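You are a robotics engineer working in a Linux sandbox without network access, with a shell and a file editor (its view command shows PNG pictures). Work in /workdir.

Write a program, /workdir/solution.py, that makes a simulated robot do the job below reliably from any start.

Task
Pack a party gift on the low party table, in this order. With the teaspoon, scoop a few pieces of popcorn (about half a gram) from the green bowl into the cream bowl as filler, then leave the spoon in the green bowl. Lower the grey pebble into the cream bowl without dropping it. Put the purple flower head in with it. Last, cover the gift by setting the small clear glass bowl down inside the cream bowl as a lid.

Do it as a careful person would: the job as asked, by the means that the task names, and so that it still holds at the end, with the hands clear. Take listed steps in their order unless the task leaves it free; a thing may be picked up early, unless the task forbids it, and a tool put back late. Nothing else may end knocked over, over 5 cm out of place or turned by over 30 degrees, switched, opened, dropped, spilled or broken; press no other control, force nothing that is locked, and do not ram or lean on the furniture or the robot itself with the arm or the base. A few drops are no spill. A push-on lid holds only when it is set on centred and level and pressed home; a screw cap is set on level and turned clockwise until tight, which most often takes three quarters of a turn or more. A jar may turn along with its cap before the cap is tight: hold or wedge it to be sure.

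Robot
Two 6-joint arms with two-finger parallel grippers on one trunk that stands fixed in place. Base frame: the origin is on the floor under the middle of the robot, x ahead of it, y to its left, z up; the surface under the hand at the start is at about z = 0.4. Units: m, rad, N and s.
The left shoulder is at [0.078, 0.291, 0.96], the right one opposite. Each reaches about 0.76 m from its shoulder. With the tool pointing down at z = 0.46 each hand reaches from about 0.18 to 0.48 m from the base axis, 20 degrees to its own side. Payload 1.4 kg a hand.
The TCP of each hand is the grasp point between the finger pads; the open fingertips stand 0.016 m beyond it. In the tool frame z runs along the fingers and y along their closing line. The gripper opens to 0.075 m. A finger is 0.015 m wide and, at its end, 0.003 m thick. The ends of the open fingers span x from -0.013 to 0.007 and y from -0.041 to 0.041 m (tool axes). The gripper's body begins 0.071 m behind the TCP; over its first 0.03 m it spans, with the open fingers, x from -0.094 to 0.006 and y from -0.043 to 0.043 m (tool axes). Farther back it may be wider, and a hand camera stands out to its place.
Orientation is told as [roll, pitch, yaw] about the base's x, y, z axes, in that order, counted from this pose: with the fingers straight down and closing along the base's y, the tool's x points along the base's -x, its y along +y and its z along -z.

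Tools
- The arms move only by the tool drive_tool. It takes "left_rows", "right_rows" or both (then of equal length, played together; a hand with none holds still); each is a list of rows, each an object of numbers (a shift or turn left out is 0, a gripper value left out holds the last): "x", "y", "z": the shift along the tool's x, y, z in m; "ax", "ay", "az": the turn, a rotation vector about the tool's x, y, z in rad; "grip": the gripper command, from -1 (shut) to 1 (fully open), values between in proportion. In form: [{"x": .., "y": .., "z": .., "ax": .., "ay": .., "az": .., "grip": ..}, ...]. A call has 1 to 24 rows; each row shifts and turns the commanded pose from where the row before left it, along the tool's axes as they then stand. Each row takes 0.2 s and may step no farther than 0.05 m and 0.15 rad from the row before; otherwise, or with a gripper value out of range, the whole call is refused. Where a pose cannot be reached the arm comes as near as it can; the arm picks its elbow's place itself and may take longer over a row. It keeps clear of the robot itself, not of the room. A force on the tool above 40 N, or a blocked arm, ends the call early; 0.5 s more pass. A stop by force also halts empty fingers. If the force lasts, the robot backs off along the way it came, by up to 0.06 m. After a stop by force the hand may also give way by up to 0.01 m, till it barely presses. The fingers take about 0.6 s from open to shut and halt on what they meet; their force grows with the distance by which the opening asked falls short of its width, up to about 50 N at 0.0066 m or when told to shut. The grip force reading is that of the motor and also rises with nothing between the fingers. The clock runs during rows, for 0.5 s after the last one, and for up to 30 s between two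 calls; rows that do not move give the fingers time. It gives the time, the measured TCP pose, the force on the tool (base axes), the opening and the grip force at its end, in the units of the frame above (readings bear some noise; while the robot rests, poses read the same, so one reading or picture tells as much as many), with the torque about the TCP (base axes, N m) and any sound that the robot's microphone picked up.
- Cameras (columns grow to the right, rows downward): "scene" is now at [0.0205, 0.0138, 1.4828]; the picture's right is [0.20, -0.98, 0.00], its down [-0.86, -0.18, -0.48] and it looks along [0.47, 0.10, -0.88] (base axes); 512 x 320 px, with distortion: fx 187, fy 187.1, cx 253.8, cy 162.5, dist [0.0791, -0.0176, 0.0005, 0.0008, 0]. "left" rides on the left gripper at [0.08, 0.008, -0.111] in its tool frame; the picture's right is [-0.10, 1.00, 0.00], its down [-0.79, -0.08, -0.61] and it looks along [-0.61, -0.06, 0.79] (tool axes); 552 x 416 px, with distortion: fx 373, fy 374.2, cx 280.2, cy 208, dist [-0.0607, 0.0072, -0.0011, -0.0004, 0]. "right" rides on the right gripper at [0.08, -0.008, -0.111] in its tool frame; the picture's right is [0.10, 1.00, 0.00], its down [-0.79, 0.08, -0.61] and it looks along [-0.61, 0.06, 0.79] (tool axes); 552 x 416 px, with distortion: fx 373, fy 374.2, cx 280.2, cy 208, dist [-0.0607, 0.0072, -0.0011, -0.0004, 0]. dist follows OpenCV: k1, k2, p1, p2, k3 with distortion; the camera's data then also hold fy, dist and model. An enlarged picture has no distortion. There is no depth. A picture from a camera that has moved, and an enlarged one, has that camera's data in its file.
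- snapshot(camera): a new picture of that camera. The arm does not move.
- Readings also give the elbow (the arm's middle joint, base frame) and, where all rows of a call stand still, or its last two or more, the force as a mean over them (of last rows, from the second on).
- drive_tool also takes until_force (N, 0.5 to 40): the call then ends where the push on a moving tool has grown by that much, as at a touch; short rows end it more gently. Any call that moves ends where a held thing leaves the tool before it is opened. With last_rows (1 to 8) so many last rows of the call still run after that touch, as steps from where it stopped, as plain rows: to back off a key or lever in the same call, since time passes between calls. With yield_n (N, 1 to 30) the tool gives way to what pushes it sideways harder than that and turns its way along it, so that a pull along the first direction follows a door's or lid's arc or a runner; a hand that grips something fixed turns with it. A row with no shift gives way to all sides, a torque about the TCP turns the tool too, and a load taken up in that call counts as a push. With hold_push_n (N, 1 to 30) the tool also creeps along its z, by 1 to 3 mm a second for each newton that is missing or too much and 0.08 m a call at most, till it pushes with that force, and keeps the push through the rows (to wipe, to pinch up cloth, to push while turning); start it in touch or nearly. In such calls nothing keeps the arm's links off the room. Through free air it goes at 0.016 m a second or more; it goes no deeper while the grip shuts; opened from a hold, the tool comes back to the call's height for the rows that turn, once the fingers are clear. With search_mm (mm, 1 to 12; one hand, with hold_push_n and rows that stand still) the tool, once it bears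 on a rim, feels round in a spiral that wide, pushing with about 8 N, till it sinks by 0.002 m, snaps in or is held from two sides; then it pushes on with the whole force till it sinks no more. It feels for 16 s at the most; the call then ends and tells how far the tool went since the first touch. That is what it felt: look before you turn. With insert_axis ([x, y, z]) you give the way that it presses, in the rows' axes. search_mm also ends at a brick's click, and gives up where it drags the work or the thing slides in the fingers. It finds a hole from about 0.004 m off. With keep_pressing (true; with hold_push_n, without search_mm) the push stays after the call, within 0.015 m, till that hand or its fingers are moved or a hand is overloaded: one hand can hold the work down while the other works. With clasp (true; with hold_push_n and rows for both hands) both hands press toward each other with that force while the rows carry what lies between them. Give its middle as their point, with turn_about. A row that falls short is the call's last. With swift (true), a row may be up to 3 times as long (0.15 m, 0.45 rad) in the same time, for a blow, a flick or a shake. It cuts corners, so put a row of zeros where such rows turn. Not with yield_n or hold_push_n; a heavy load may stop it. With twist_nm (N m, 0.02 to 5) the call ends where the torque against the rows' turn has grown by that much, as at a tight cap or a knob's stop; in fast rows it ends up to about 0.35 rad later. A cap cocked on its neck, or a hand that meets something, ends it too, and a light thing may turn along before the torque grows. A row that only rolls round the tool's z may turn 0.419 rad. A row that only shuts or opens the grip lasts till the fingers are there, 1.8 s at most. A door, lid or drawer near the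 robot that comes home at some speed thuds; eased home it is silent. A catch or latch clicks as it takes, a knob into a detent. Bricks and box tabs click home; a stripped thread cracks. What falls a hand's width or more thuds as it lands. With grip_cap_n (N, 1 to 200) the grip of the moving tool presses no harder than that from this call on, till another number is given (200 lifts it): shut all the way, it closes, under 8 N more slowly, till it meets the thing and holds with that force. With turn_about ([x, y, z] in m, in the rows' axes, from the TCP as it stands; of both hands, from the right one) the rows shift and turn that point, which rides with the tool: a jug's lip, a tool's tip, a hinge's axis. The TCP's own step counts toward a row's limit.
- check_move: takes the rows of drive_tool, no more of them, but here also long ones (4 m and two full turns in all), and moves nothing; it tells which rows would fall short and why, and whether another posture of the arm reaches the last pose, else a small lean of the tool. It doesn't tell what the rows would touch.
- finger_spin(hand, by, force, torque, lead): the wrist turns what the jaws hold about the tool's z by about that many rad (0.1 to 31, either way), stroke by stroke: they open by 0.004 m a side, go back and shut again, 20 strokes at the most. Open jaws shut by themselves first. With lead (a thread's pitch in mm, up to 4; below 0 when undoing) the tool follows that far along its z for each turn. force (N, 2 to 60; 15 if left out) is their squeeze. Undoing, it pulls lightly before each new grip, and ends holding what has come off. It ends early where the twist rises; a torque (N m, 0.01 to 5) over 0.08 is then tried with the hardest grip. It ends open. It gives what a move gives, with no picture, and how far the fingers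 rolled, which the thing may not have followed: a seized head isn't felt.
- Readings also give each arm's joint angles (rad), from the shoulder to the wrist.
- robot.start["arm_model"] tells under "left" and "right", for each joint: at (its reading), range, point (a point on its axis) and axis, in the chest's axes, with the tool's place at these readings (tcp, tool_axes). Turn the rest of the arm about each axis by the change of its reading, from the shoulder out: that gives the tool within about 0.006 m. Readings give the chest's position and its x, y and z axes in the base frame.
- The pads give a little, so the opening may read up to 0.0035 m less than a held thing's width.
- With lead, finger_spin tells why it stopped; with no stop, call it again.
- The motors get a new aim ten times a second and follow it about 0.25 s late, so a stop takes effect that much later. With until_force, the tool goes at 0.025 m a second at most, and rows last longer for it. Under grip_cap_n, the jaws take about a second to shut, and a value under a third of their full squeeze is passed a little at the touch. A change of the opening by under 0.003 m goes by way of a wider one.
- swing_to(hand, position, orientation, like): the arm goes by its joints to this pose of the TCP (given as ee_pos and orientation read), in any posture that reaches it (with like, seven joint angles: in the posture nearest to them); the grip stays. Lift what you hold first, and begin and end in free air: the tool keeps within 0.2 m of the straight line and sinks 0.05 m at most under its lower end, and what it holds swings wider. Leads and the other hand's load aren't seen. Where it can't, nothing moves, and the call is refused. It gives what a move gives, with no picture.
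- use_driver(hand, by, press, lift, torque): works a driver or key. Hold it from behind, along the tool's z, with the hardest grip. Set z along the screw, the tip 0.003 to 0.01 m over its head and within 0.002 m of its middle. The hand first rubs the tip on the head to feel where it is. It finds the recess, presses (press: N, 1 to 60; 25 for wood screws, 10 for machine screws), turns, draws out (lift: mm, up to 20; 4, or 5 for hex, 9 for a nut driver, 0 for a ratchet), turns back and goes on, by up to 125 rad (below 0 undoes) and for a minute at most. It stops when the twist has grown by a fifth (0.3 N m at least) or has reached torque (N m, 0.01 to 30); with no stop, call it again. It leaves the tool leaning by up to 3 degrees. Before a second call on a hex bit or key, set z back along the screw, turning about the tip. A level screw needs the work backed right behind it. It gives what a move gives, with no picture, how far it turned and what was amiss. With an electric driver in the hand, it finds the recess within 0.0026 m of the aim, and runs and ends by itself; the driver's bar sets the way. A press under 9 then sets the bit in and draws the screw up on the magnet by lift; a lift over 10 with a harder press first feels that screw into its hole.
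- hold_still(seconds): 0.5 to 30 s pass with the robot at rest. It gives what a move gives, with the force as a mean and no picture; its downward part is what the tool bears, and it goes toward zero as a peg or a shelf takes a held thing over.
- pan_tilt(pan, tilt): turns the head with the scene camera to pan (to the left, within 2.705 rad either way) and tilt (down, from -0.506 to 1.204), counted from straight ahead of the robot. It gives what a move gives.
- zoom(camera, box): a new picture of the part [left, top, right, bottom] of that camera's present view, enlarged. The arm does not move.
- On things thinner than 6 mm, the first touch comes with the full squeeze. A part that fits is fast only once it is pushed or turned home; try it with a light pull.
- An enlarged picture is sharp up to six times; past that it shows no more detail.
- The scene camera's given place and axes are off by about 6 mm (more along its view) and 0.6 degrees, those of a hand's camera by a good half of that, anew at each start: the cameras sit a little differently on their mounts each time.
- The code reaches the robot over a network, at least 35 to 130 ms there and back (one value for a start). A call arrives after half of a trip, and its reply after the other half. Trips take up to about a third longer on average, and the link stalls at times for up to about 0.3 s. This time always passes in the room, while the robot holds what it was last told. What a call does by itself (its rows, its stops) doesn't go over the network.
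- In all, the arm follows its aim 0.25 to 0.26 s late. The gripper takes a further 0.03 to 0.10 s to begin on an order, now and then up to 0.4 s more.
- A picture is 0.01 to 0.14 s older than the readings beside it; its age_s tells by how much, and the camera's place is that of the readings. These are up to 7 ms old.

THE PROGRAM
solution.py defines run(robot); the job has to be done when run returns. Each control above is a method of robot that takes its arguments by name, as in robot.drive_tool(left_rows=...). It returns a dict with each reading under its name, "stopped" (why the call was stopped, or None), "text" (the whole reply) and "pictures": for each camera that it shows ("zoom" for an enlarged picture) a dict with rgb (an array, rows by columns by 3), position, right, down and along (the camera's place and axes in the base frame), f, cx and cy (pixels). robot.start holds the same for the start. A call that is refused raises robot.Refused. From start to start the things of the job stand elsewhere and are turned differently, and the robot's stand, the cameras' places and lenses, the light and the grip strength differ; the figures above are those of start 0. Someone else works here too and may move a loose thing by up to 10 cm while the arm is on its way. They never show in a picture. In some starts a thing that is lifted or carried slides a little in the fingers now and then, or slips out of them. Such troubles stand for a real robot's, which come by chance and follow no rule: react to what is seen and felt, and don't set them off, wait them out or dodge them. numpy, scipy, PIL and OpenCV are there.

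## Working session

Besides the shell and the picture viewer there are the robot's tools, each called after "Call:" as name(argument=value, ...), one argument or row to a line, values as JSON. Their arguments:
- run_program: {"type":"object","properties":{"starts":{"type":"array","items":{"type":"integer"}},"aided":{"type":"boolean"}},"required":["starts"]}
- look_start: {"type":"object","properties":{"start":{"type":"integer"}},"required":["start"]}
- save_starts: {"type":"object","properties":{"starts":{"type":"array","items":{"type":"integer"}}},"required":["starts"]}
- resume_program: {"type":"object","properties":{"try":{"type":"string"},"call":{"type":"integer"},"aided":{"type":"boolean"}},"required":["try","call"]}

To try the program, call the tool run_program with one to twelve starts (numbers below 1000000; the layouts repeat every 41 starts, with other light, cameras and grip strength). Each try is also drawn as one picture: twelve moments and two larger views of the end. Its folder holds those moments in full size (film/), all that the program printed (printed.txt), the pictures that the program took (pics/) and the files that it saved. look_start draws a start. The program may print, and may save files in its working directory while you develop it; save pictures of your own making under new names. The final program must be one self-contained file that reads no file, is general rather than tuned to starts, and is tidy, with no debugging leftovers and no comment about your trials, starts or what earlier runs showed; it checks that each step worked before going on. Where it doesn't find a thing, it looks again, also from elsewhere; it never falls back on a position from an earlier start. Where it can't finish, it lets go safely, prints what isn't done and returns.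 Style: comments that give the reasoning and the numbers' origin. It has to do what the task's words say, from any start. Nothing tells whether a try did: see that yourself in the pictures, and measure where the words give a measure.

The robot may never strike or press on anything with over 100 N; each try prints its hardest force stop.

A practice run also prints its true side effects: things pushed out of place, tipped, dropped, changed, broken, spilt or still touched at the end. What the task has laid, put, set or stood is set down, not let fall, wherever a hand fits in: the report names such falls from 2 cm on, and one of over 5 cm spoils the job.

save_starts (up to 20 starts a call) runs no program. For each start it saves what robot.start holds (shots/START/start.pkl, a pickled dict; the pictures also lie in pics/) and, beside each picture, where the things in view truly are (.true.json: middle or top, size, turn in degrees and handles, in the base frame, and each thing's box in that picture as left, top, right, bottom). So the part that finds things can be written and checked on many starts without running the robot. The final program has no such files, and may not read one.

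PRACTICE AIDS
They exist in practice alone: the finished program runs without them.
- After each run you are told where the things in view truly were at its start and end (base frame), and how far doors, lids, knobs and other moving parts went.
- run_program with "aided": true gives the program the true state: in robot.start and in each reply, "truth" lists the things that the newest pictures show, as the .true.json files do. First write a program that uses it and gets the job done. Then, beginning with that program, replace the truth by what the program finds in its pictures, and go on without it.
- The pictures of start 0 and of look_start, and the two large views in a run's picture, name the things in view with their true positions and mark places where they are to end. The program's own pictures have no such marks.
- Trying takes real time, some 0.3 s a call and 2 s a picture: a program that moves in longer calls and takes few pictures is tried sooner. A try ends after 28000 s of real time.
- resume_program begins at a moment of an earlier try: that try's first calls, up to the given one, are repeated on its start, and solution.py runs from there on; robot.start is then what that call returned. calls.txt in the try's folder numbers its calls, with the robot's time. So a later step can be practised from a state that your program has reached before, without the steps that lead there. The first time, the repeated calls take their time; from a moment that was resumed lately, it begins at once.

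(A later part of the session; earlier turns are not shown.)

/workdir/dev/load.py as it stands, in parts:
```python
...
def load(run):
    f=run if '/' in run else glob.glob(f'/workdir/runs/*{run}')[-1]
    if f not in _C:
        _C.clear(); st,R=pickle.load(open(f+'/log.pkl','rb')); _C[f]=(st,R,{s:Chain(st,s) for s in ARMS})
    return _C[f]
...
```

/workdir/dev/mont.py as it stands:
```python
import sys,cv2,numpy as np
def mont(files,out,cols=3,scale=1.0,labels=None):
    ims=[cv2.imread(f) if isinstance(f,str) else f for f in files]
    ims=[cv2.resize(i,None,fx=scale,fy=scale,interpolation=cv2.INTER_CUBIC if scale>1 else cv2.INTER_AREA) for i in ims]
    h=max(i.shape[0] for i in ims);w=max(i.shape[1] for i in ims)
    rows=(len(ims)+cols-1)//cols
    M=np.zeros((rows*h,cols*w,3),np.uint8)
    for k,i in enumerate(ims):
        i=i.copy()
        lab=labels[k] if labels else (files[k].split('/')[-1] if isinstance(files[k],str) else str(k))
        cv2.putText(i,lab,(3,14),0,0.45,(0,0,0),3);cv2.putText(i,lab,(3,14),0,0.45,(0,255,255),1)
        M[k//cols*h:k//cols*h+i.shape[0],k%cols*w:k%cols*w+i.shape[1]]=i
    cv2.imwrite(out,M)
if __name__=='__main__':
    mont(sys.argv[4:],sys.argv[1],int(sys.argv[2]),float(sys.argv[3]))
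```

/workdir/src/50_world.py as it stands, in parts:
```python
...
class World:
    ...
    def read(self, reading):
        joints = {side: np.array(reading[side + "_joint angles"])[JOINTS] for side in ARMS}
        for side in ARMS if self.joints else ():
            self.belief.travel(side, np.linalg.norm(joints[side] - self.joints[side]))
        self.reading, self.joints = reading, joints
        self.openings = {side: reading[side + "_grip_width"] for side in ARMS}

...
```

```bash
cd /workdir; cat src/30_vision.py src/35_looks.py; cat dev/debug.py
```

```text
# --------------------------------------------------------------------------- pictures

CAMERA_DOUBT = np.array([20 * MM] * 3 + [4 * DEG] * 3)  # of a thing's pose in a camera's frame


def ramp(value, low, high):
    return np.clip((value - low) / (high - low), 0, 1)


def camera_pose(picture):
    """The stated pose of a picture's camera: x to the right, y down, z along the view."""
    pose = shift(*picture["position"])
    axes = np.transpose([picture["right"], picture["down"], picture["along"]])
    pose[:3, :3] = Rotation.from_matrix(axes).as_matrix()
    return pose


class View:
    """A picture without distortion, with its colours counted from the table paper's.

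    Logarithms of colour ratios do not change in a shadow, and taking off the
    paper's own values removes the light's and the camera's cast. That leaves the
    maps blue (blue over red), green (green over both), light (brightness) and
    texture (how much the brightness varies from pixel to pixel).
    """

    def __init__(self, picture, camera, mount, joints, openings, belief, papers):
        self.camera, self.mount, self.belief = camera, mount, belief
        self.joints, self.openings = dict(joints), dict(openings)
        self.focal, self.centre = picture["f"], np.array([picture["cx"], picture["cy"]])
        self.rgb = picture["rgb"]
        if "dist" in picture:
            ideal = np.array([[self.focal, 0, self.centre[0]], [0, self.focal, self.centre[1]],
                              [0, 0, 1]])
            lens = ideal.copy()
            lens[1, 1] = picture["fy"]
            self.rgb = cv2.undistort(self.rgb, lens, np.array(picture["dist"]), None, ideal)
        self.hidden = self.robot_mask()
        red, green, blue = cv2.split(np.log(cv2.GaussianBlur(np.float32(self.rgb), (0, 0), 0.7) + 4))
        colour = np.dstack([blue - red, green - (red + blue) / 2, green])
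        papers.append(self.paper(colour))
        usual = np.median(papers, axis=0)  # stands in where a close view shows no paper
        paper = papers[-1] if abs(papers[-1] - usual)[0] < 0.12 else usual
        self.blue, self.green, self.light = cv2.split(colour - np.float32(paper))
        ripple = self.light - cv2.GaussianBlur(self.light, (0, 0), 1.5)
        self.texture = np.sqrt(cv2.GaussianBlur(ripple**2, (0, 0), 1))

    def pose(self, state=None):
        pose = self.mount @ nudge(self.belief.entry(self.camera + " camera", state))
        if self.camera in ARMS:
            pose = self.belief.tool(self.camera, self.joints, state) @ pose
        return pose

    def flatten(self, points):
        """Pixels of points given in the camera's frame."""
        return points[..., :2] / np.maximum(points[..., 2:], 0.01) * self.focal + self.centre

    def pixels(self, points):
        return self.flatten(apply(np.linalg.inv(self.pose()), points))

    def on_level(self, pixels, height):
        """Where the rays of these pixels meet the level plane at that height."""
        pose = self.pose()
        rays = np.c_[(pixels - self.centre) / self.focal, np.ones(len(pixels))] @ pose[:3, :3].T
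        return place_of(pose) + rays * (height - pose[Z, 3]) / np.minimum(rays[:, Z:], -0.05)

    def sample(self, image, pixels):
        """The image's values there; not a number outside it and where the robot is in the way."""
        return map_coordinates(np.where(self.hidden, np.nan, image),
                               [pixels[..., 1], pixels[..., 0]], order=1, cval=np.nan)

    def bare(self):
        """The pixels that show plain paper, lit or in a shadow."""
        paper = (abs(self.blue) < 0.08) & (abs(self.green) < 0.04) & (abs(self.light) < 0.35)
        return np.uint8(paper & ~self.hidden)

    def robot_mask(self):
        """Pixels that either arm covers, with a margin for what is not known of its place."""
        mask = np.zeros(self.rgb.shape[:2], np.uint8)
        to_camera = np.linalg.inv(self.pose())
        for side in ARMS:
            true_joints = self.joints[side] + self.belief.joint_error(side)
            *bends, tool = self.belief.chains[side].links(true_joints)
            parts = [apply(tool, part) for part in hand_parts(side, self.openings[side])]
            if side == self.camera:
                parts = parts[:3]
            else:
                cube = box(*[[-35, 35]] * 3)  # the links are about 7 cm thick
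                ends = [place_of(bend) + cube for bend in bends] + [parts[3]]
                parts += [np.r_[a, b] for a, b in zip(ends, ends[1:])]
            for part in parts:
                part = apply(to_camera, part)
                if part[:, Z].min() > 0.02:
                    cv2.fillConvexPoly(mask, cv2.convexHull(np.int32(self.flatten(part))), 1)
        return cv2.dilate(mask, np.ones((11, 11), np.uint8)) > 0

    def paper(self, colour):
        """The commonest colour of the table within the arms' reach, away from the bowls."""
        xs, ys = grid(np.arange(0.34, 0.64, 0.004), np.arange(-0.34, 0.38, 0.004))
        points = np.c_[xs, ys, np.full(len(xs), TABLE)]
        for name in ("green bowl", "cream bowl"):
            if name in self.belief.anchor:
                points = points[apart(points, place_of(self.belief.thing(name, self.joints))) > 0.1]
        pixels = self.pixels(points)
        values = np.transpose([self.sample(channel, pixels) for channel in cv2.split(colour)])
        values = values[np.isfinite(values[:, 0])]
        if len(values) < 100:
            values = colour[~self.hidden]
        scale = np.array([0.04, 0.02, 0.25])  # how much the paper itself varies
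        values = values[::max(len(values) // 600, 1)]
        alike = np.linalg.norm((values[:, None] - values) / scale, axis=-1) < 1
        return values[alike[alike.sum(1).argmax()]].mean(0)


class Look:
    """What a thing looks like, and how to find it in a view.

    Finding has two stages: a template of its outline is laid over the view as
    seen on a level plane, and from the best place the outline is drawn onto the
    picture's edges.
    """

    cell = 2 * MM  # of the level map
    band = 10 * MM  # width of the surround that has to look different
    border = 1.0  # how far in from the outline the thing has its look
    yaws = np.zeros(1)
    least_score = 0.3
    least_share = 0.75  # of the outline in view that has to lie on edges
    least_step = 0.3
    roughness = 0.3 * MM  # how far the true outline may lie from the model's
    convex = True

    def __init__(self, points, height):
        self.points, self.height = points, height

    def likeness(self, view):
        """How much each pixel looks like the thing, from 0 to 1."""
        raise NotImplementedError

    def contrast(self, view):
        """A map that steps down at the thing's outline."""
        return self.likeness(view)

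    def contour(self, flat):
        """Indices of the model's points that go round its outline, given their 2D places."""
        return cv2.convexHull(np.float32(flat), returnPoints=False)[:, 0] if self.convex \
            else np.arange(len(flat))

    def template(self, yaw, sight):
        """Weights for the level map: positive on the thing, negative around it."""
        points = apply(turn(Z, yaw), self.points)
        flat = points[:, :2] - sight[:2] / sight[Z] * (points[:, Z:] - self.height)
        half = int((abs(flat).max() + self.band) / self.cell) + 2
        inside = np.zeros((2 * half + 1,) * 2, np.uint8)
        corners = np.int32(16 * (flat[self.contour(flat), ::-1] / self.cell + half))
        cv2.fillPoly(inside, [corners], 1, shift=4)
        away = cv2.distanceTransform(1 - inside, cv2.DIST_L2, 3) * self.cell
        inside = inside * (cv2.distanceTransform(inside, cv2.DIST_L2, 3) * self.cell < self.border)
        around = (away > self.cell) & (away <= self.cell + self.band)
        return np.float32(inside / inside.sum() - around / around.sum())

    def scores(self, view, pixels, sight):
        """For each of the yaws, how well the thing fits at each place of the level map."""
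        seen = np.float32(np.nan_to_num(view.sample(self.likeness(view), pixels) - 0.5))
        for yaw in self.yaws:
            yield cv2.filter2D(seen, -1, self.template(yaw, sight))

    def spot(self, view, middle, reach):
        """The best place within reach of middle for the thing to stand at, on middle's level.

        Gives its pose and a score, which is 1 for a perfect match in full view.
        """
        steps = np.arange(-reach - 0.08, reach + 0.08, self.cell)
        xs, ys = np.meshgrid(middle[X] + steps, middle[Y] + steps, indexing="ij")
        points = np.dstack([xs, ys, np.full(xs.shape, middle[Z] + self.height)])
        sight = middle - place_of(view.pose())
        within, best = apart(points, middle) <= reach, (-1, None)
        for yaw, scores in zip(self.yaws, self.scores(view, view.pixels(points), sight)):
            scores = np.where(within, scores, -1)
            k = np.unravel_index(scores.argmax(), scores.shape)
            if scores[k] > best[0]:
                best = scores[k], shift(xs[k], ys[k], middle[Z]) @ turn(Z, yaw)
        return best[1], float(best[0])

    def outline(self, view, pose, count=140):
        """Points evenly round the outline of the thing at pose (camera frame), with normals."""
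        flat = view.flatten(apply(pose, self.points))
        order = self.contour(flat)
        order = np.r_[order, order[0]]
        sides = np.diff(flat[order], axis=0)
        way = np.r_[0, np.cumsum(np.linalg.norm(sides, axis=1) + 1e-9)]
        at = (np.arange(count) + 0.5) * way[-1] / count
        points = np.transpose([np.interp(at, way, column) for column in self.points[order].T])
        sides = sides[np.searchsorted(way, at) - 1]
        outward = np.sign(cv2.contourArea(np.float32(flat[order]), True))
        return points, outward * sides[:, ::-1] * [1, -1] / np.linalg.norm(sides, axis=1)[:, None]

    def clean(self, view, rays):
        """Whether the picture is as it should be around an edge at each step of these rays."""
        return True

    def edges(self, view, contrast, pixels, normals, reach):
        """The strongest step within reach (pixels) along each normal: its offset, or nan."""
        steps = np.arange(-reach, reach + 0.1, 0.5)

        def rays(offset):
            return pixels[:, None] + (steps + offset)[:, None] * normals[:, None]

        drop = sum(view.sample(contrast, rays(-d)) - view.sample(contrast, rays(d))
                   for d in (0.7, 1.7)) / 2
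        shown = np.isfinite(drop[:, len(steps) // 2])
        drop = np.nan_to_num(drop) * self.clean(view, rays) * (1 - 0.3 * (steps / reach) ** 2)
        top = drop.max(1, keepdims=True)
        peak = np.maximum(drop - 0.6 * top, 0) * (abs(steps - steps[drop.argmax(1), None]) < 2.2)
        offsets = peak @ steps / (peak.sum(1) + 1e-9)
        return np.where(shown & (top[:, 0] > self.least_step), offsets, np.nan), shown

    def trace(self, view, pose, spread):
        """Draw the outline onto the edges, from about this pose. Gives a Sighting or None."""
        start = np.linalg.inv(view.pose()) @ pose
        scale = view.focal / max(start[Z, 3], 0.05)  # pixels per metre
        contrast, six = self.contrast(view), np.zeros(6)
        for reach in np.maximum(self.band * scale * np.array([1, 0.7, 0.5, 0.3, 0.2]), 2.5):
            points, normals = self.outline(view, start @ nudge(six))
            pixels = view.flatten(apply(start @ nudge(six), points))
            offsets, shown = self.edges(view, contrast, pixels, normals, reach)
            hit = np.isfinite(offsets)
            if hit.sum() < 15:
                return None
            sighting = Sighting(view, points[hit], normals[hit],
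                                pixels[hit] + offsets[hit, None] * normals[hit])
            noise = max(np.hypot(0.5, self.roughness * scale), reach / 6)
            six = sighting.fit(start, six, spread, noise, alike=5)
        good = abs(sighting.errors(start @ nudge(six))) < 2.5 * noise
        sighting = Sighting(view, sighting.points[good], sighting.normals[good],
                            sighting.pixels[good])
        sighting.pose = pose @ nudge(six)
        sighting.noise = noise * np.sqrt(max(good.sum() / 15, 1))  # worth 15 separate points
        sighting.shown, sighting.share = shown.mean(), good.sum() / shown.sum()
        return sighting

    def find(self, view, middle, reach, last=None):
        """A Sighting of the thing within reach of middle, or None.

        last is its pose so far. There it is traced even if too little shows for the template.
        """
        pose, score = self.spot(view, middle, reach)
        starts = [pose] * (score > self.least_score) + [last] * (last is not None)
        sightings = [self.trace(view, start, CAMERA_DOUBT) for start in starts]
        sighting = max((s for s in sightings if s and s.share > self.least_share and s.shown > 0.3),
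                       key=lambda s: s.share, default=None)
        if sighting is None:
            return None
        sighting.score = score
        return sighting


class Sighting:
    """Points of a thing's model, and the edges in a view that they belong on."""

    def __init__(self, view, points, normals, pixels):
        self.view, self.points, self.normals, self.pixels = view, points, normals, pixels
        self.pose = None  # of the thing, as this view alone has it
        self.noise = 1.0  # of each point, in pixels
        self.shown = 1.0  # share of the outline that is in view
        self.share = 1.0  # share of that which lies on edges
        self.score = 0.0  # of the template

    def errors(self, pose):
        """Distances (pixels) from the edges, with the thing at pose in the camera's frame."""
        return np.sum((self.view.flatten(apply(pose, self.points)) - self.pixels) * self.normals, 1)

    def fit(self, start, six, spread, noise, alike=1):
        """Improve the offset six from the pose start, giving little weight to stray points.

        alike is the number of neighbouring points that err together.
        """
        for _ in range(3):
            errors, slope = jacobian(lambda s: self.errors(start @ nudge(s)), six, range(6))
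            weighed = slope.T / (noise**2 + errors**2) / alike
            six = six - np.linalg.solve(weighed @ slope + np.diag(spread**-2.0),
                                        weighed @ errors + six / spread**2)
        return six


class BowlLook(Look):
    """Both snack bowls are bluer than the paper, the cream by 0.2 and the green by 0.55.

    Their glazed outsides mirror the paper, so it is the bright rim that is traced.
    """

    cell = 3 * MM
    border = 25 * MM  # the middle may be filled
    least_step = 0.08

    def __init__(self, green):
        super().__init__(np.concatenate([ring(r, z, 90) for r, z in BOWL_LIP]), BOWL_RIM)
        self.is_green = green

    def likeness(self, view):
        if self.is_green:
            return ramp(view.blue, 0.2, 0.35) * ramp(view.green, 0.04, 0.09)
        return (ramp(view.blue, 0.05, 0.12) * ramp(view.blue, 0.45, 0.35)
                * ramp(abs(view.green), 0.08, 0.05) * ramp(view.light, -0.3, -0.1))

    def contrast(self, view):
        return view.blue + np.maximum(view.light, -0.6) / 2

    def clean(self, view, rays):
        inside = rays(-2.5)
        return (view.sample(view.blue, inside) > 0.07) & (view.sample(view.light, inside) > -0.3)


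class GlassLook(Look):
    """Of the clear bowl only the scalloped rim shows well, as a ring of dark dashes."""

    border = 6 * MM
    band = 6 * MM
    least_share = 0.55
    least_step = 0.1
    roughness = 0.7 * MM

    def __init__(self):
        super().__init__(ring(GLASS_WALL[-1, 0], GLASS_WALL[-1, 1], 90), GLASS_RIM)

    def likeness(self, view):
        return ramp(view.texture, 0.015, 0.05)

    def contrast(self, view):
        return -np.maximum(view.light, -0.5)


class PebbleLook(Look):
    """The pebble is told by the daisy painted on its top: a yellow dot amid five teal ones.

    Its grey outline is lost among the glass's reflections. One teal dot is small,
    so the four large ones give the way that the pebble points.
    """

    def __init__(self):
        super().__init__(DAISY, DAISY[0, Z])

    @staticmethod
    def dots(view, mask):
        """The pixels of the green enough patches in mask, largest first."""
        mask = np.uint8(mask & (view.green > 0.1) & ~view.hidden)
        _, _, stats, centres = cv2.connectedComponentsWithStats(mask, connectivity=4)
        return centres[1:][np.argsort(-stats[1:, cv2.CC_STAT_AREA])]

    def find(self, view, middle, reach, last=None):
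        yellow, teal = self.dots(view, view.blue < -0.15), self.dots(view, view.blue > 0.45)
        centres = view.on_level(yellow, middle[Z] + DAISY[0, Z])
        for pixel, centre in zip(yellow, centres):
            spokes = view.on_level(teal, middle[Z] + DAISY[1:, Z].mean()) - centre
            near = np.flatnonzero(np.linalg.norm(spokes, axis=1) < 15 * MM)[:4]
            if len(near) < 4 or apart(centre, middle) > reach:
                continue
            yaw = bearing(spokes[near].sum(0))
            near = near[np.argsort(wrap(bearing(spokes[near]) - yaw))]
            sighting = Sighting(view, np.repeat(DAISY, 2, 0), np.tile(np.eye(2), (5, 1)),
                                np.repeat(np.r_[[pixel], teal[near]], 2, 0))
            pose = shift(*centre[:2], middle[Z]) @ turn(Z, yaw)
            start = np.linalg.inv(view.pose()) @ pose
            scale = view.focal / start[Z, 3]
            six = sighting.fit(start, np.zeros(6), ANYHOW, scale * 0.5 * MM)
            if abs(sighting.errors(start @ nudge(six))).max() < scale * 1.5 * MM:
                sighting.pose = pose @ turn(Z, six[5])
                sighting.noise, sighting.score = scale * 1.2 * MM, 1.0
                return sighting
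        return None


class FlowerLook(Look):
    """Purple: far bluer than the paper and short of green."""

    band = 8 * MM
    roughness = 0.8 * MM

    def __init__(self):
        super().__init__(ring(PETAL_TIPS[0], PETAL_TIPS[1]), PETAL_TIPS[1])

    def likeness(self, view):
        return ramp(view.blue, 0.25, 0.5) * ramp(view.green, -0.08, -0.2)

    def contrast(self, view):
        """The purple patches with the notches between their petals filled."""
        purple = cv2.morphologyEx(np.uint8(self.likeness(view) > 0.5), cv2.MORPH_OPEN, None)
        for patch in cv2.findContours(purple, cv2.RETR_EXTERNAL, cv2.CHAIN_APPROX_SIMPLE)[0]:
            cv2.fillConvexPoly(purple, cv2.convexHull(patch), 1)
        return np.float32(purple)


class SpoonLook(Look):
    """Polished steel mirrors the grey room: bluer than the paper, and lighter or darker."""

    band = 6 * MM
    yaws = np.arange(0, 360, 4) * DEG
    least_share = 0.6
    least_step = 0.08
    roughness = 0.5 * MM
    convex = False

    def __init__(self):
        super().__init__(np.r_[SPOON_LINE, SPOON_LINE[::-1] * [1, -1, 1]], 7 * MM)

    def likeness(self, view):
        """All that is not paper, so that the table's patterned edge has no free surround."""
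        unlike = np.hypot(view.blue, self.relief(view) / 2)
        return np.maximum(ramp(unlike, 0.08, 0.2), ramp(view.light, -0.4, -0.6))

    def contrast(self, view):
        relief = self.relief(view)  # down to -0.3 it may be the spoon's shadow
        return np.minimum(view.blue + np.maximum(np.maximum(relief, -relief - 0.3), 0) / 2, 0.35)

    @staticmethod
    def relief(view):
        """Brightness counted from that of the paper nearby."""
        around = cv2.medianBlur(np.uint8(255 * ramp(view.light, -1, 1)), 51) / 127.5 - 1
        return view.light - np.clip(around, -0.4, 0.3)


class HandleLook(SpoonLook):
    """The end of the spoon that sticks out of the fingers, in a frame at the place where they hold it."""

    def __init__(self, frame):
        super().__init__()
        self.points = apply(np.linalg.inv(frame), self.points[self.points[:, X] < 10 * MM])

    def clean(self, view, rays):
        return abs(view.sample(view.green, rays(4))) < 0.05  # not against the green bowl


LOOKS = {"green bowl": BowlLook(green=True), "cream bowl": BowlLook(green=False),
         "glass bowl": GlassLook(), "pebble": PebbleLook(), "flower": FlowerLook(),
         "spoon": SpoonLook()}


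# ---- practice only: logging
import pickle, time, traceback
np.set_printoptions(precision=1, suppress=True, linewidth=200)
_LOG = open('log.txt', 'w'); _REC = []; _DRV = []; _W = [None]
def say(*a):
    print('%6.1f' % (_W[0].reading['time_s'] if _W[0] else 0), *a, file=_LOG, flush=True)
def true_poses(truth):
    out={}; B=[t for t in truth if t['name']=='snack bowl']
    names={'teaspoon':'spoon','painted pebble':'pebble','fresh flower head':'flower','glass rinse bowl':'glass bowl'}
    for t in truth:
        n=names.get(t['name'])
        if t['name']=='snack bowl' and len(B)==2: n='green bowl' if t['centre'][1]==min(b['centre'][1] for b in B) else 'cream bowl'
        if n: out[n]=shift(t['centre'][0],t['centre'][1],t['foot_top_z'][0])@turn(Z,t['yaw']*DEG)
    return out
_init = World.__init__
def _i(self, robot):
    _init(self, robot); _W[0] = self; self.truth = robot.start.get('truth'); self.tag = ''; self.npic = 0
World.__init__ = _i
_call = World.call
def _c(self, control, **a):
    r = _call(self, control, **a); b = self.belief
    if control == 'drive_tool': _DRV.append((a, self.joints, {k: v for k, v in r.items() if k.endswith(('_pos', 'orientation', 'force', 'time_s', 'stopped', 'width'))}))
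    if r.get('pictures'):
        self.truth = r.get('truth'); self.npic += 1
        _REC.append(dict(cam=a['camera'], pic=list(r['pictures'].values())[0], joints=self.joints, openings=self.openings, truth=self.truth, tag=self.tag or '/'.join(_STACK[-2:]), papers=list(self.papers[a['camera']]), t=self.reading['time_s'],
                         mean=b.mean.copy(), cov=b.cov.astype('f4'), anchor=dict(b.anchor), holder=dict(b.holder), mounts=dict(self.mounts)))
        say('PIC', len(_REC) - 1, a['camera'], _REC[-1]['tag'])
    odd = [k for k in r if ' ' in k and not k.endswith(('joint angles', 'mean force')) and k not in ('chest position', 'chest axes', 'head pan, tilt', 'stops so far') and 'joints allow' not in k and 'it has an f' not in k]
    if odd or r.get('stopped'): say('ODD', control, r.get('stopped'), {k: r[k] for k in odd})
    return r
World.call = _c
_play = Hand.play
def _p(self, postures, touching=False):
    try: _play(self, postures, touching)
    finally:
        want = self.chain.forward(np.array(postures[-1])); got = self.chain.forward(self.joints)
        say(self.side[0], 'T' if touching else ' ', 'n%d' % len(postures), 'at', place_of(self.pose()) * 1e3, 'err', (place_of(got) - place_of(want)) * 1e3, 'dq', np.nan_to_num(np.round((self.joints - postures[-1]) * 1e3)).astype(int), 'F', np.array(self.world.reading[self.side + '_ft_force']), 'w %.1f' % (self.opening * 1e3))
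Hand.play = _p
_grip = Hand.grip
def _g(self, opening, force=200):
    w = _grip(self, opening, force); say(self.side[0], 'grip %.0f cap %s -> %.1f' % (opening * 1e3, force, w * 1e3), self.world.reading[self.side + '_gripper_force']); return w
Hand.grip = _g
_learn = World.learn
def _l(self, name, s):
    v = s.view; before = np.linalg.inv(v.pose()) @ self.belief.thing(name, v.joints)
    ok = _learn(self, name, s); after = np.linalg.inv(v.pose()) @ self.belief.thing(name, v.joints); d = six_of(np.linalg.inv(before) @ after)
    say('  learn', name, 'ok' if ok else 'REJ', 'shown %.2f share %.2f' % (s.shown, s.share), 'd', d[:3] * 1e3, d[3:] / DEG, '->', self.place(name) * 1e3, '%.0f' % (bearing(self.where(name)[:3, 0]) / DEG))
    return ok
World.learn = _l
_STACK = []
def _wrap(name):
    f = globals()[name]
    def g(*a, **k):
        _STACK.append(name); say('>>', name, *[x for x in a if isinstance(x, str)])
        try:
            r = f(*a, **k)
            if name.startswith('popcorn_'): say('COUNT', name, len(r))
            if name == 'is_held_flat':
                h = a[0]; t = [t for t in _W[0].truth or [] if t['name'] == 'teaspoon']; P = _W[0].where('spoon')
                say('ROLL %.0f' % (h.roll / DEG), 'x %.0f' % (np.linalg.inv(h.held())[X, 3] * 1e3), *(['tilt %d/%.0f' % (t[0]['tilt'], np.arccos(P[2, 2]) / DEG)] if t and P[2, 2] > 0.85 else []))
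            if name == 'has_stayed' and not r: say('NOT STAYED')
            return r
        except Trouble as e: say('TROUBLE', name, e); raise
        finally: _STACK.pop()
    g.__name__ = name; globals()[name] = g
for _n in 'flatten_spoon set_down give_up is_held_flat find_things search calibrate inspect has_stayed take_spoon pinch_spoon shifting_plan go_through_green pour popcorn_in_cream popcorn_on_spoon scoop_popcorn leave_spoon make_way rake_flower take_pebble lower_pebble draw_in take_flower put_flower take_glass set_lid over_cream check_in_cream recover let_go'.split():
    if _n in globals(): _wrap(_n)
STEPS = [(globals()[f.__name__], t) for f, t in STEPS]
_feel = Hand.feel_down
def _f(self, *a, **k):
    r = _feel(self, *a, **k); say('TOUCH', r, 'tip %.1f' % ((fingertips(self.pose(), self.opening)[:, Z].min() - TABLE) * 1e3), 'load %.1f' % ((apply(self.pose(), self.load())[:, Z].min() - TABLE) * 1e3) if self.holds else ''); return r
Hand.feel_down = _f
_view = World.view
_NAMES = {'spoon': 'teaspoon', 'pebble': 'painted pebble', 'flower': 'fresh flower head', 'glass bowl': 'glass rinse bowl'}
def _v(self, *a, **k):
    v = _view(self, *a, **k)
    for h in self.hands.values():
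        for t in (self.truth or []):
            if h.holds and t['name'] == _NAMES[h.holds]:
                P = self.where(h.holds); T = true_poses(self.truth); off = next((place_of(T[b]) - self.place(b) for b in BOWLS[::-1] if b in T), np.zeros(3))
                say('HELD', h.holds, 'true-believed', (np.array(t['centre']) - off - apply(P, np.array([[0, 0, t['size'][2] / 2]]))[0]) * 1e3, 'yaw', t['yaw'], '%.0f' % (bearing(P[:3, 0]) / DEG), 'tilt', t['tilt'], '%.0f' % (np.arccos(min(P[2, 2], 1)) / DEG), 'w %.1f' % (h.opening * 1e3))
    return v
World.view = _v
ATTEMPTS = 1 if "spill" in globals() else 3
_run = run
def run(robot):
    try: _run(robot)
    except Exception:
        say(traceback.format_exc()); print("CRASH", traceback.format_exc()[-120:])
    finally: pickle.dump((robot.start, _REC), open('log.pkl', 'wb')); pickle.dump(_DRV, open('drv.pkl', 'wb'))
```

```bash
cd /workdir; cat dev/load.py dev/pop.py dev/lg.sh dev/sum.py dev/ends.py dev/sheet.py dev/build.sh
```

```text
import glob,pickle,sys,os,json,time
sys.path.insert(0,'/workdir/dev')
for _f in sorted(glob.glob('/workdir/src/[0-9]*.py')): exec(compile(open(_f).read(),_f,'exec'))
from mont import mont
np.set_printoptions(precision=2,suppress=True,linewidth=190)
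def true_poses(truth):
    out={}; B=sorted([t for t in truth if t['name']=='snack bowl'],key=lambda t:t['centre'][1])
    names={'teaspoon':'spoon','painted pebble':'pebble','fresh flower head':'flower','glass rinse bowl':'glass bowl'}
    for t in truth:
        n=names.get(t['name'])
        if t['name']=='snack bowl' and len(B)==2: n='green bowl' if t is B[0] else 'cream bowl'
        if n: out[n]=shift(t['centre'][0],t['centre'][1],t['foot_top_z'][0])@turn(Z,t['yaw']*DEG)
    return out
def draw(view,sights=(),extra=()):
    im=view.rgb[...,::-1].copy(); im[view.hidden]=im[view.hidden]//2+np.uint8([60,0,0])
    for s in sights:
        for p in s.pixels: cv2.circle(im,(int(p[0]*4+2),int(p[1]*4+2)),4,(0,0,255),-1,shift=2)
    for P in extra:
        for p in P: cv2.circle(im,(int(p[0]*4+2),int(p[1]*4+2)),3,(0,255,0),-1,shift=2)
    return im
_C={};_P={}
def load(run):
    f=run if '/' in run else glob.glob(f'/workdir/runs/*{run}')[-1]
    if f not in _C:
        _C.clear(); st,R=pickle.load(open(f+'/log.pkl','rb')); _C[f]=(st,R,{s:Chain(st,s) for s in ARMS})
    return _C[f]
def view_of(run,i):
    st,R,ch=load(run); r=R[i]; b=Belief(ch); b.mean=r['mean'].copy(); b.cov=np.float64(r['cov']); b.anchor=dict(r['anchor']); b.holder=dict(r['holder'])
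    v=View(r['pic'],r['cam'],r['mounts'][r['cam']],r['joints'],r['openings'],b,list(r.get('papers',_P.setdefault((run,r['cam']),[]))) if 'papers' in r else _P.setdefault((run,r['cam']),[])); v.rec=r; return v
def grey(m,lo,hi): return cv2.cvtColor(np.uint8(255*ramp(np.nan_to_num(m),lo,hi)),cv2.COLOR_GRAY2BGR)
def crop(im,c,h,out=300):
    M=np.float32([[out/2/h,0,out/2-c[0]*out/2/h],[0,out/2/h,out/2-c[1]*out/2/h]]); return cv2.warpAffine(im,M,(out,out),flags=cv2.INTER_LINEAR)
def world_of(run,i):
    st,R,ch=load(run); r=R[i]; rb=type('R',(),{})(); rb.start=st; w=World(rb); b=w.belief
    b.mean=r['mean'].copy(); b.cov=np.float64(r['cov']); b.anchor=dict(r['anchor']); b.holder=dict(r['holder'])
    w.joints=dict(r['joints']); w.openings=dict(r['openings']); w.mounts=dict(r['mounts']); w.papers[r['cam']]=list(r['papers'])
    for h in w.hands.values(): h.aim=h.command=h.joints
    return w
# pop.py run[,run] : popcorn counts, drawn
exec(open('/workdir/dev/load.py').read())
ims=[];lab=[]
for run in sys.argv[1].split(','):
    st,R,ch=load(run); last=None
    for i,r in enumerate(R):
        if not r['tag'].endswith(('popcorn_in_cream','popcorn_on_spoon')) or r['cam']!='scene': continue
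        if len(sys.argv)>2 and sys.argv[2] not in r['tag']: continue
        w=world_of(run,i); v=view_of(run,i); v.belief=w.belief
        if r['tag'].endswith('cream'):
            w.see(v,'cream bowl'); c=w.place('cream bowl'); P=pieces_in_bowl(v,c); c=c+[0,0,.02]; half=.055
        else:
            c=apply(w.where('spoon'),SPOON_CUP[None])[0]; P=pieces_on_spoon(v,c); half=.04
        if len(P)==0 and 'cream' in r['tag'] and last is None: last=0; continue
        im=v.rgb[...,::-1].copy(); s=v.focal/np.linalg.norm(c-place_of(v.pose()))
        for p in v.pixels(P) if len(P) else []: cv2.circle(im,(int(p[0]),int(p[1])),1,(0,0,255),-1)
        ims.append(crop(im,v.pixels(c[None])[0],half*s,190)); lab.append(f"{run.split('start')[1]}:{i} n={len(P)}")
mont(ims[:64],'/tmp/m.png',8,1.0,lab)
#!/bin/bash
# lg.sh run [from-regex] [n] : short log
f=$(ls -d /workdir/runs/*$1 | tail -1)/log.txt
sed -n "/${2:-.}/,\$p" $f | grep -v -e ' PIC ' | sed -e 's/ dq \[[^]]*\]//' -e 's/  */ /g' | grep -v -e ' [lr] T n1 ' ${4:+-e "$4"} | head -${3:-60} | cut -c1-150
# sum.py runnumber : one line per start with what happened
import sys,glob,re
for f in sorted(glob.glob(f'/workdir/runs/{int(sys.argv[1]):03d}_start*/log.txt'),key=lambda f:int(f.split('start')[1].split('/')[0])):
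    o=[]; last=None
    for l in open(f):
        t=l[:6].strip(); l=l[7:].strip(); m=None
        if l.startswith('COUNT'): m=('s' if 'spoon' in l else 'c')+l.split()[-1]
        elif l.startswith('TROUBLE'):
            m=f"[{t} {l[8:]}]"; key=(t,l.split(' ',2)[2])
            if key==last: m=None
            last=key
        elif l.startswith('ODD'): m=f'[{t} {l[:150]}]'
        elif l.startswith('NOT STAYED'): m=f'moved@{t}'
        elif re.match(r'>> (draw_in|shifting_plan|make_way|rake_flower|search|set_down|give_up|flatten_spoon)',l) and float(t)>20: m=l.split()[1]
        elif re.match(r'. grip 0 ',l): m='w'+l.split()[-2]
        elif l.startswith('TOUCH') and 'load' in l: m=('T' if 'True' in l else 'F')+l.split()[-1]
        elif l.startswith('ROLL'): m='r'+l[5:].replace(' x ','x').replace(' tilt ','t')
        elif l.startswith('NOTE'): m=f'<{l[5:]}>'
        elif l.startswith('HELD'):
            v=[float(x) for x in re.findall(r'-?\d+\.?\d*',l)]
            if max(map(abs,v[:3]))>8 or abs(v[5]-v[6])>8: m=f'[{t} {" ".join(l.split()[1:])}]'.replace('true-believed ','')
        elif 'Error' in l: m=l
        if m: o.append(m)
    print(f.split('/')[-2][4:],' '.join(o)[:900])
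# ends.py NNN : the gift after the flower, and at the end
exec(open('/workdir/dev/load.py').read())
ims=[];lab=[]
for f in sorted(glob.glob(f'/workdir/runs/{int(sys.argv[1]):03d}_start*'),key=lambda f:int(f.split('start')[1])):
    st,R,ch=load(f); s=f.split('start')[1]
    idx=[i for i,r in enumerate(R) if r['tag'].startswith('check_in_cream') and not r['holder'].get('glass bowl')]
    if not idx: continue
    for i in idx[-3:]:
        v=view_of(f,i); c=place_of(v.belief.thing('cream bowl',v.joints))
        T={t['name']:t for t in R[i]['truth'] or []}; B=[t for t in R[i]['truth'] or [] if t['name']=='snack bowl']
        l=s
        if B:
            b=min(B,key=lambda t:apart(t['centre'],c))['centre']
            for n in ('painted pebble','fresh flower head','glass rinse bowl'):
                if n in T and apart(T[n]['centre'],b)<0.06: l+=' %s r%.0f z%.0f t%d'%(n[0],apart(T[n]['centre'],b)*1e3,T[n]['centre'][2]*1e3-400,T[n]['tilt'])
        print(l)
        ims.append(crop(v.rgb[...,::-1],v.pixels((c+[0,0,0.035])[None])[0],135,260)); lab.append(s)
mont(ims,'/tmp/m.png',6,1,lab)
# sheet.py run tagregex cols scale [cam]
exec(open('/workdir/dev/load.py').read())
import re
ims=[];lab=[]
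for run in sys.argv[1].split(','):
    st,R,ch=load(run)
    for i,r in enumerate(R):
        if re.fullmatch(sys.argv[2],r['tag']) and (len(sys.argv)<6 or r['cam'] in sys.argv[5]): ims.append(r['pic']['rgb'][...,::-1].copy()); lab.append(f"{run.split('start')[1]}:{i} {r['tag']}")
mont(ims[:48],'/tmp/m.png',int(sys.argv[3]),float(sys.argv[4]),lab)
#!/bin/bash
# build.sh [experiment.py] : joins the parts with the practice logging
cd /workdir; cat src/[0-9]*.py $1 dev/debug.py > solution.py; python3 -m py_compile solution.py && wc -l solution.py
```

```bash
cd /workdir; python3 dev/sum.py 25; python3 dev/pop.py 025_start6,025_start0
```

```text
start0 shifting_plan w4.9 T-5.7 flatten_spoon w6.1 [99.9 spoon [9.2 0.6 2.5] yaw -17.0 -18 tilt 5 1 w 6.1] r3x-21t5/1 c0 r0x-21 s3 [131.2 spoon [ 6.6 -8.2 -0.1] yaw -22.0 -23 tilt 7 5 w 6.1] c2 r0x-21 s2 c4 r0x-21 c4 w39.4 T-0.7 c3 moved@264.5 [264.5 take_flower the flower is not where it was] c3 w44.1 [299.1 flower [ 9.4 -8. -0.2] yaw -107.0 -40 tilt 10 12 w 44.1] w2.9 T35.9
start1 w5.9 r-0x-21t2/1 c0 r-18x-23 [79.2 spoon [-8.7 -1.4 3.5] yaw 72.0 73 tilt 5 4 w 5.9] s0 [79.2 spoon [-8.7 -1.4 3.5] yaw 72.0 73 tilt 5 4 w 5.9] c0 r-18x-23 [95.5 spoon [-8.4 -1.1 3. ] yaw 72.0 73 tilt 5 5 w 5.9] s1 c1 r-18x-23 [132.9 spoon [-8.2 -0.6 3.2] yaw 72.0 73 tilt 5 5 w 5.9] s1 c2 r-17x-22 s0 c2 r-16x-22 [186.8 spoon [-8.6 0.6 4.4] yaw 72.0 73 tilt 4 4 w 5.9] s0 [186.8 spoon [-8.6 0.6 4.4] yaw 72.0 73 tilt 4 4 w 5.9] c2 r-17x-23 [203.5 spoon [-8.8 0. 3.4] yaw 73.0 74 tilt 5 5 w 5.9] s1 c3 r-17x-22 s0 c3 r-18x-22 [257.0 spoon [-9. 0.4 3.8] yaw 73.0 74 tilt 4 4 w 5.9] s2 c5 r-17x-22 c5 w39.4 [326.9 pebble [-0.3 -2.2 8.6] yaw 110.0 -70 tilt 2 0 w 39.4] T-3.5 c6 make_way w2.9 rake_flower F3.2 [390.7 glass bowl [ 2.6 -9.7 4.1] yaw -172.0 13 tilt 13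 19 w 2.9] set_down T0.6 moved@412.3 [412.3 take_flower the flower is not where it was] c6 w44.9 w2.6 T35.4
start3 shifting_plan w0.0 [54.6 pinch_spoon the fingers missed the spoon] search shifting_plan flatten_spoon w5.3 T-3.8 flatten_spoon w5.9 [157.5 spoon [-9.4 1.1 2.4] yaw 79.0 80 tilt 5 1 w 5.9] r2x-22t5/1 c0 r-21x-23 s3 c3 r-21x-23 s1 c4 r-20x-23 c4 w38.9 T-1.2 c2 moved@312.3 [312.3 take_flower the flower is not where it was] c2 w44.2 [346.3 flower [ 7.6 8.2 -6.2] yaw -142.0 39 tilt 14 12 w 44.2] search w2.6 T37.0
start4 shifting_plan moved@40.6 [40.6 pinch_spoon the spoon is not where it was] shifting_plan w4.8 T-1.1 shifting_plan flatten_spoon w5.7 T10.9 flatten_spoon w5.7 r1x-18t2/1 c0 r-4x-20 s4 c4 r-17x-21 c4 w39.2 T0.9 c2 make_way w3.3 rake_flower F6.6 rake_flower F2.3 set_down T-2.7 w0.0 [381.7 take_flower the fingers missed the flower] c3 w0.0 [414.8 take_flower the fingers missed the flower] c3 w0.0 [451.6 take_flower the fingers missed the flower] give_up
start5 shifting_plan w5.1 T-3.7 flatten_spoon w5.9 r-1x-22t1/1 c0 r8x-24 s2 c2 r-4x-25 s0 c2 r-3x-25 s1 c3 r-7x-25 s0 c3 r-5x-25 s0 c3 r-6x-25 s1 c4 r-5x-25 c4 w38.9 T-2.2 c3 w46.2 w4.8 T34.8
start6 shifting_plan w6.0 T-4.1 flatten_spoon w5.8 r4x-19t5/0 c0 r-16x-23 s2 c3 r-14x-23 s1 c3 r-12x-23 s2 c3 r-12x-23 s1 c3 r-16x-23 s1 c3 r-13x-23 s1 c3 r-15x-23 s1 c3 r-14x-23 s2 c5 r-15x-23 c5 w39.3 T-1.7 c4 w44.7 w2.7 F27.8
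start7 shifting_plan moved@43.0 [43.0 pinch_spoon the spoon is not where it was] shifting_plan w4.8 T-4.4 flatten_spoon w5.7 r7x-19t8/0 c0 [129.9 spoon [-15.4 7.9 0.4] yaw 92.0 92 tilt 49 48 w 5.7] [129.9 spoon [-14.6 8. 1.6] yaw 92.0 92 tilt 49 48 w 5.7] r-29x-19 set_down T-4.0 [147.6 go_through_green the spoon has rolled in the fingers] flatten_spoon w5.5 [189.5 spoon [-1.4 0.1 2.9] yaw 44.0 43 tilt 12 1 w 5.5] r8x-16t12/1 c0 [195.8 spoon [-9. 7.8 -0.1] yaw 104.0 103 tilt 50 48 w 5.5] [195.8 spoon [-8.1 9.2 0.2] yaw 104.0 103 tilt 50 48 w 5.5] r-20x-20 [209.6 spoon [-8.8 6.2 0.9] yaw 84.0 83 tilt 12 5 w 5.5] s3 [215.0 spoon [-6.6 8.4 -1.3] yaw 55.0 54 tilt 12 5 w 5.5] [234.2 spoon [-8.2 3.8 2. ] yaw 83.0 83 tilt 12 5 w 5.5] c3 [238.2 spoon [-8.1 2.1 1.7] yaw 103.0 102 tilt 50 48 w 5.5] r-29x-19 set_down T-2.9 [258.4 go_through_green the spoon has rolled in the fingers] give_up
start8 w0.0 [51.5 pinch_spoon the fingers missed the spoon] shifting_plan flatten_spoon w4.8 T-4.3 flatten_spoon w5.6 r2x-15t2/0 c0 r0x-15 s2 c2 r-14x-17 s3 c5 r-18x-17 c5 w38.8 [262.7 pebble [0.8 1.3 8.9] yaw 111.0 -70 tilt 2 0 w 38.8] T-3.9 c5 make_way w2.8 rake_flower F2.2 set_down T-1.7 w44.0 [372.1 flower [10.5 3.8 -4.6] yaw 41.0 41 tilt 23 23 w 44.0] w2.8 moved@398.2 T32.3
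```

View /tmp/m.png

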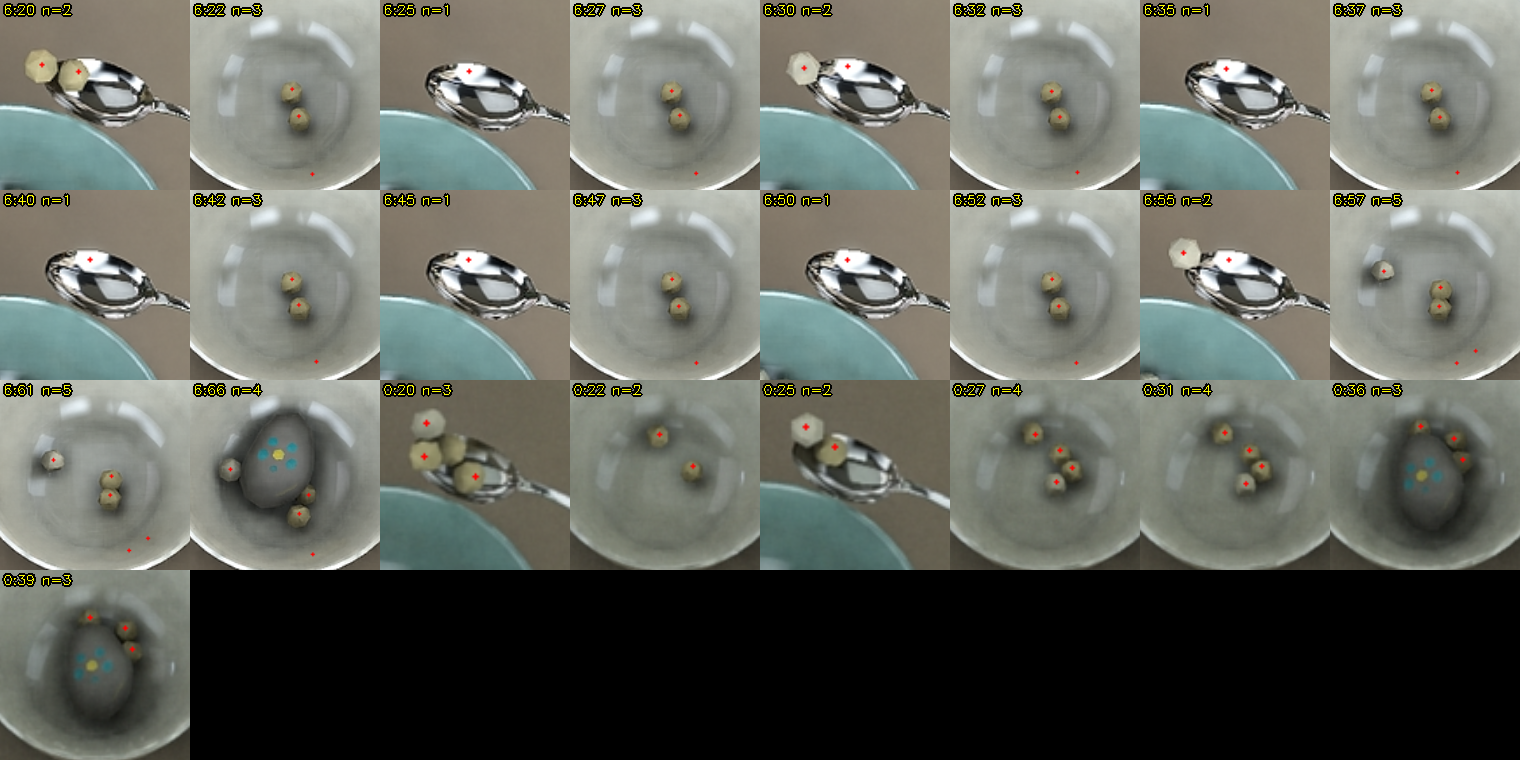

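```bash
cd /workdir; cat > /tmp/a.py <<'E'
exec(open('/workdir/dev/load.py').read())
ims=[];lab=[]
for run,idx in (('025_start0',(20,21,22)),('025_start6',(30,31,32))):
    st,R,ch=load(run)
    for i in idx:
        ims.append(R[i]['pic']['rgb'][...,::-1].copy()); lab.append(f"{run} {i} {R[i]['tag']} {R[i]['t']}")
mont(ims,'/tmp/m.png',3,0.9,lab)
E
python3 /tmp/a.py; dev/lg.sh 025_start0 '>> popcorn_on_spoon' 22
```

```text
 121.3 >> popcorn_on_spoon
 123.3 r n7 at [ 395.8 -291. 542.6] err [ 0.7 -0.9 -0.6] F [-1.3 -0.1 -1.8] w 6.1
 123.3 HELD spoon true-believed [1.7 6.1 2.2] yaw 72.0 71 tilt 7 5 w 6.1
 123.3 COUNT popcorn_on_spoon 3
 123.3 >> pour
 131.2 r n32 at [400.8 -2. 509.9] err [-0.7 0.6 1.4] F [-3.4 -6.1 5.8] w 6.1
 131.2 >> has_stayed cream bowl
 131.2 HELD spoon true-believed [ 6.6 -8.2 -0.1] yaw -22.0 -23 tilt 7 5 w 6.1
 131.2 learn cream bowl ok shown 0.90 share 1.00 d [-2.7 7.7 1.5] [0.8 0.1 0.2] -> [437.7 -20.7 400.2] 1
 133.4 r n7 at [393.9 -19.2 506.9] err [-2.2 -3. -2.3] F [-0.5 0.7 -0.5] w 6.1
 138.3 r n21 at [437.5 -29.7 506.3] err [0.5 2.2 0.3] F [ 5.4 1.3 -5.2] w 6.1
 142.5 r n18 at [396.5 -18.4 508.9] err [ 0.2 -0.5 0.2] F [ 1.7 0.8 -5.1] w 6.1
 148.6 r n25 at [ 395. -291. 544.6] err [2.2 1.2 1.4] F [ 1.3 1.3 -4.3] w 6.1
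 148.6 >> popcorn_in_cream
 148.6 HELD spoon true-believed [2.2 6.4 2.1] yaw 72.0 71 tilt 6 5 w 6.1
 148.6 learn cream bowl ok shown 1.00 share 0.94 d [-0. 0. 0.1] [ 0. -0. -0.] -> [437.7 -20.7 400.2] 1
 148.6 COUNT popcorn_in_cream 2
 148.6 >> go_through_green
 151.2 r n9 at [ 349.4 -256.1 550.1] err [0.6 2.6 0.4] F [-3.7 -2.8 4.7] w 6.1
 151.2 >> has_stayed green bowl
 151.2 HELD spoon true-believed [ 3.5 0.5 -2.7] yaw 68.0 68 tilt 48 48 w 6.1
 151.2 learn green bowl ok shown 0.62 share 0.93 d [-3.4 0.1 0.3] [-0. 0.5 0.2] -> [ 372.6 -201.7 399.9] 2
```

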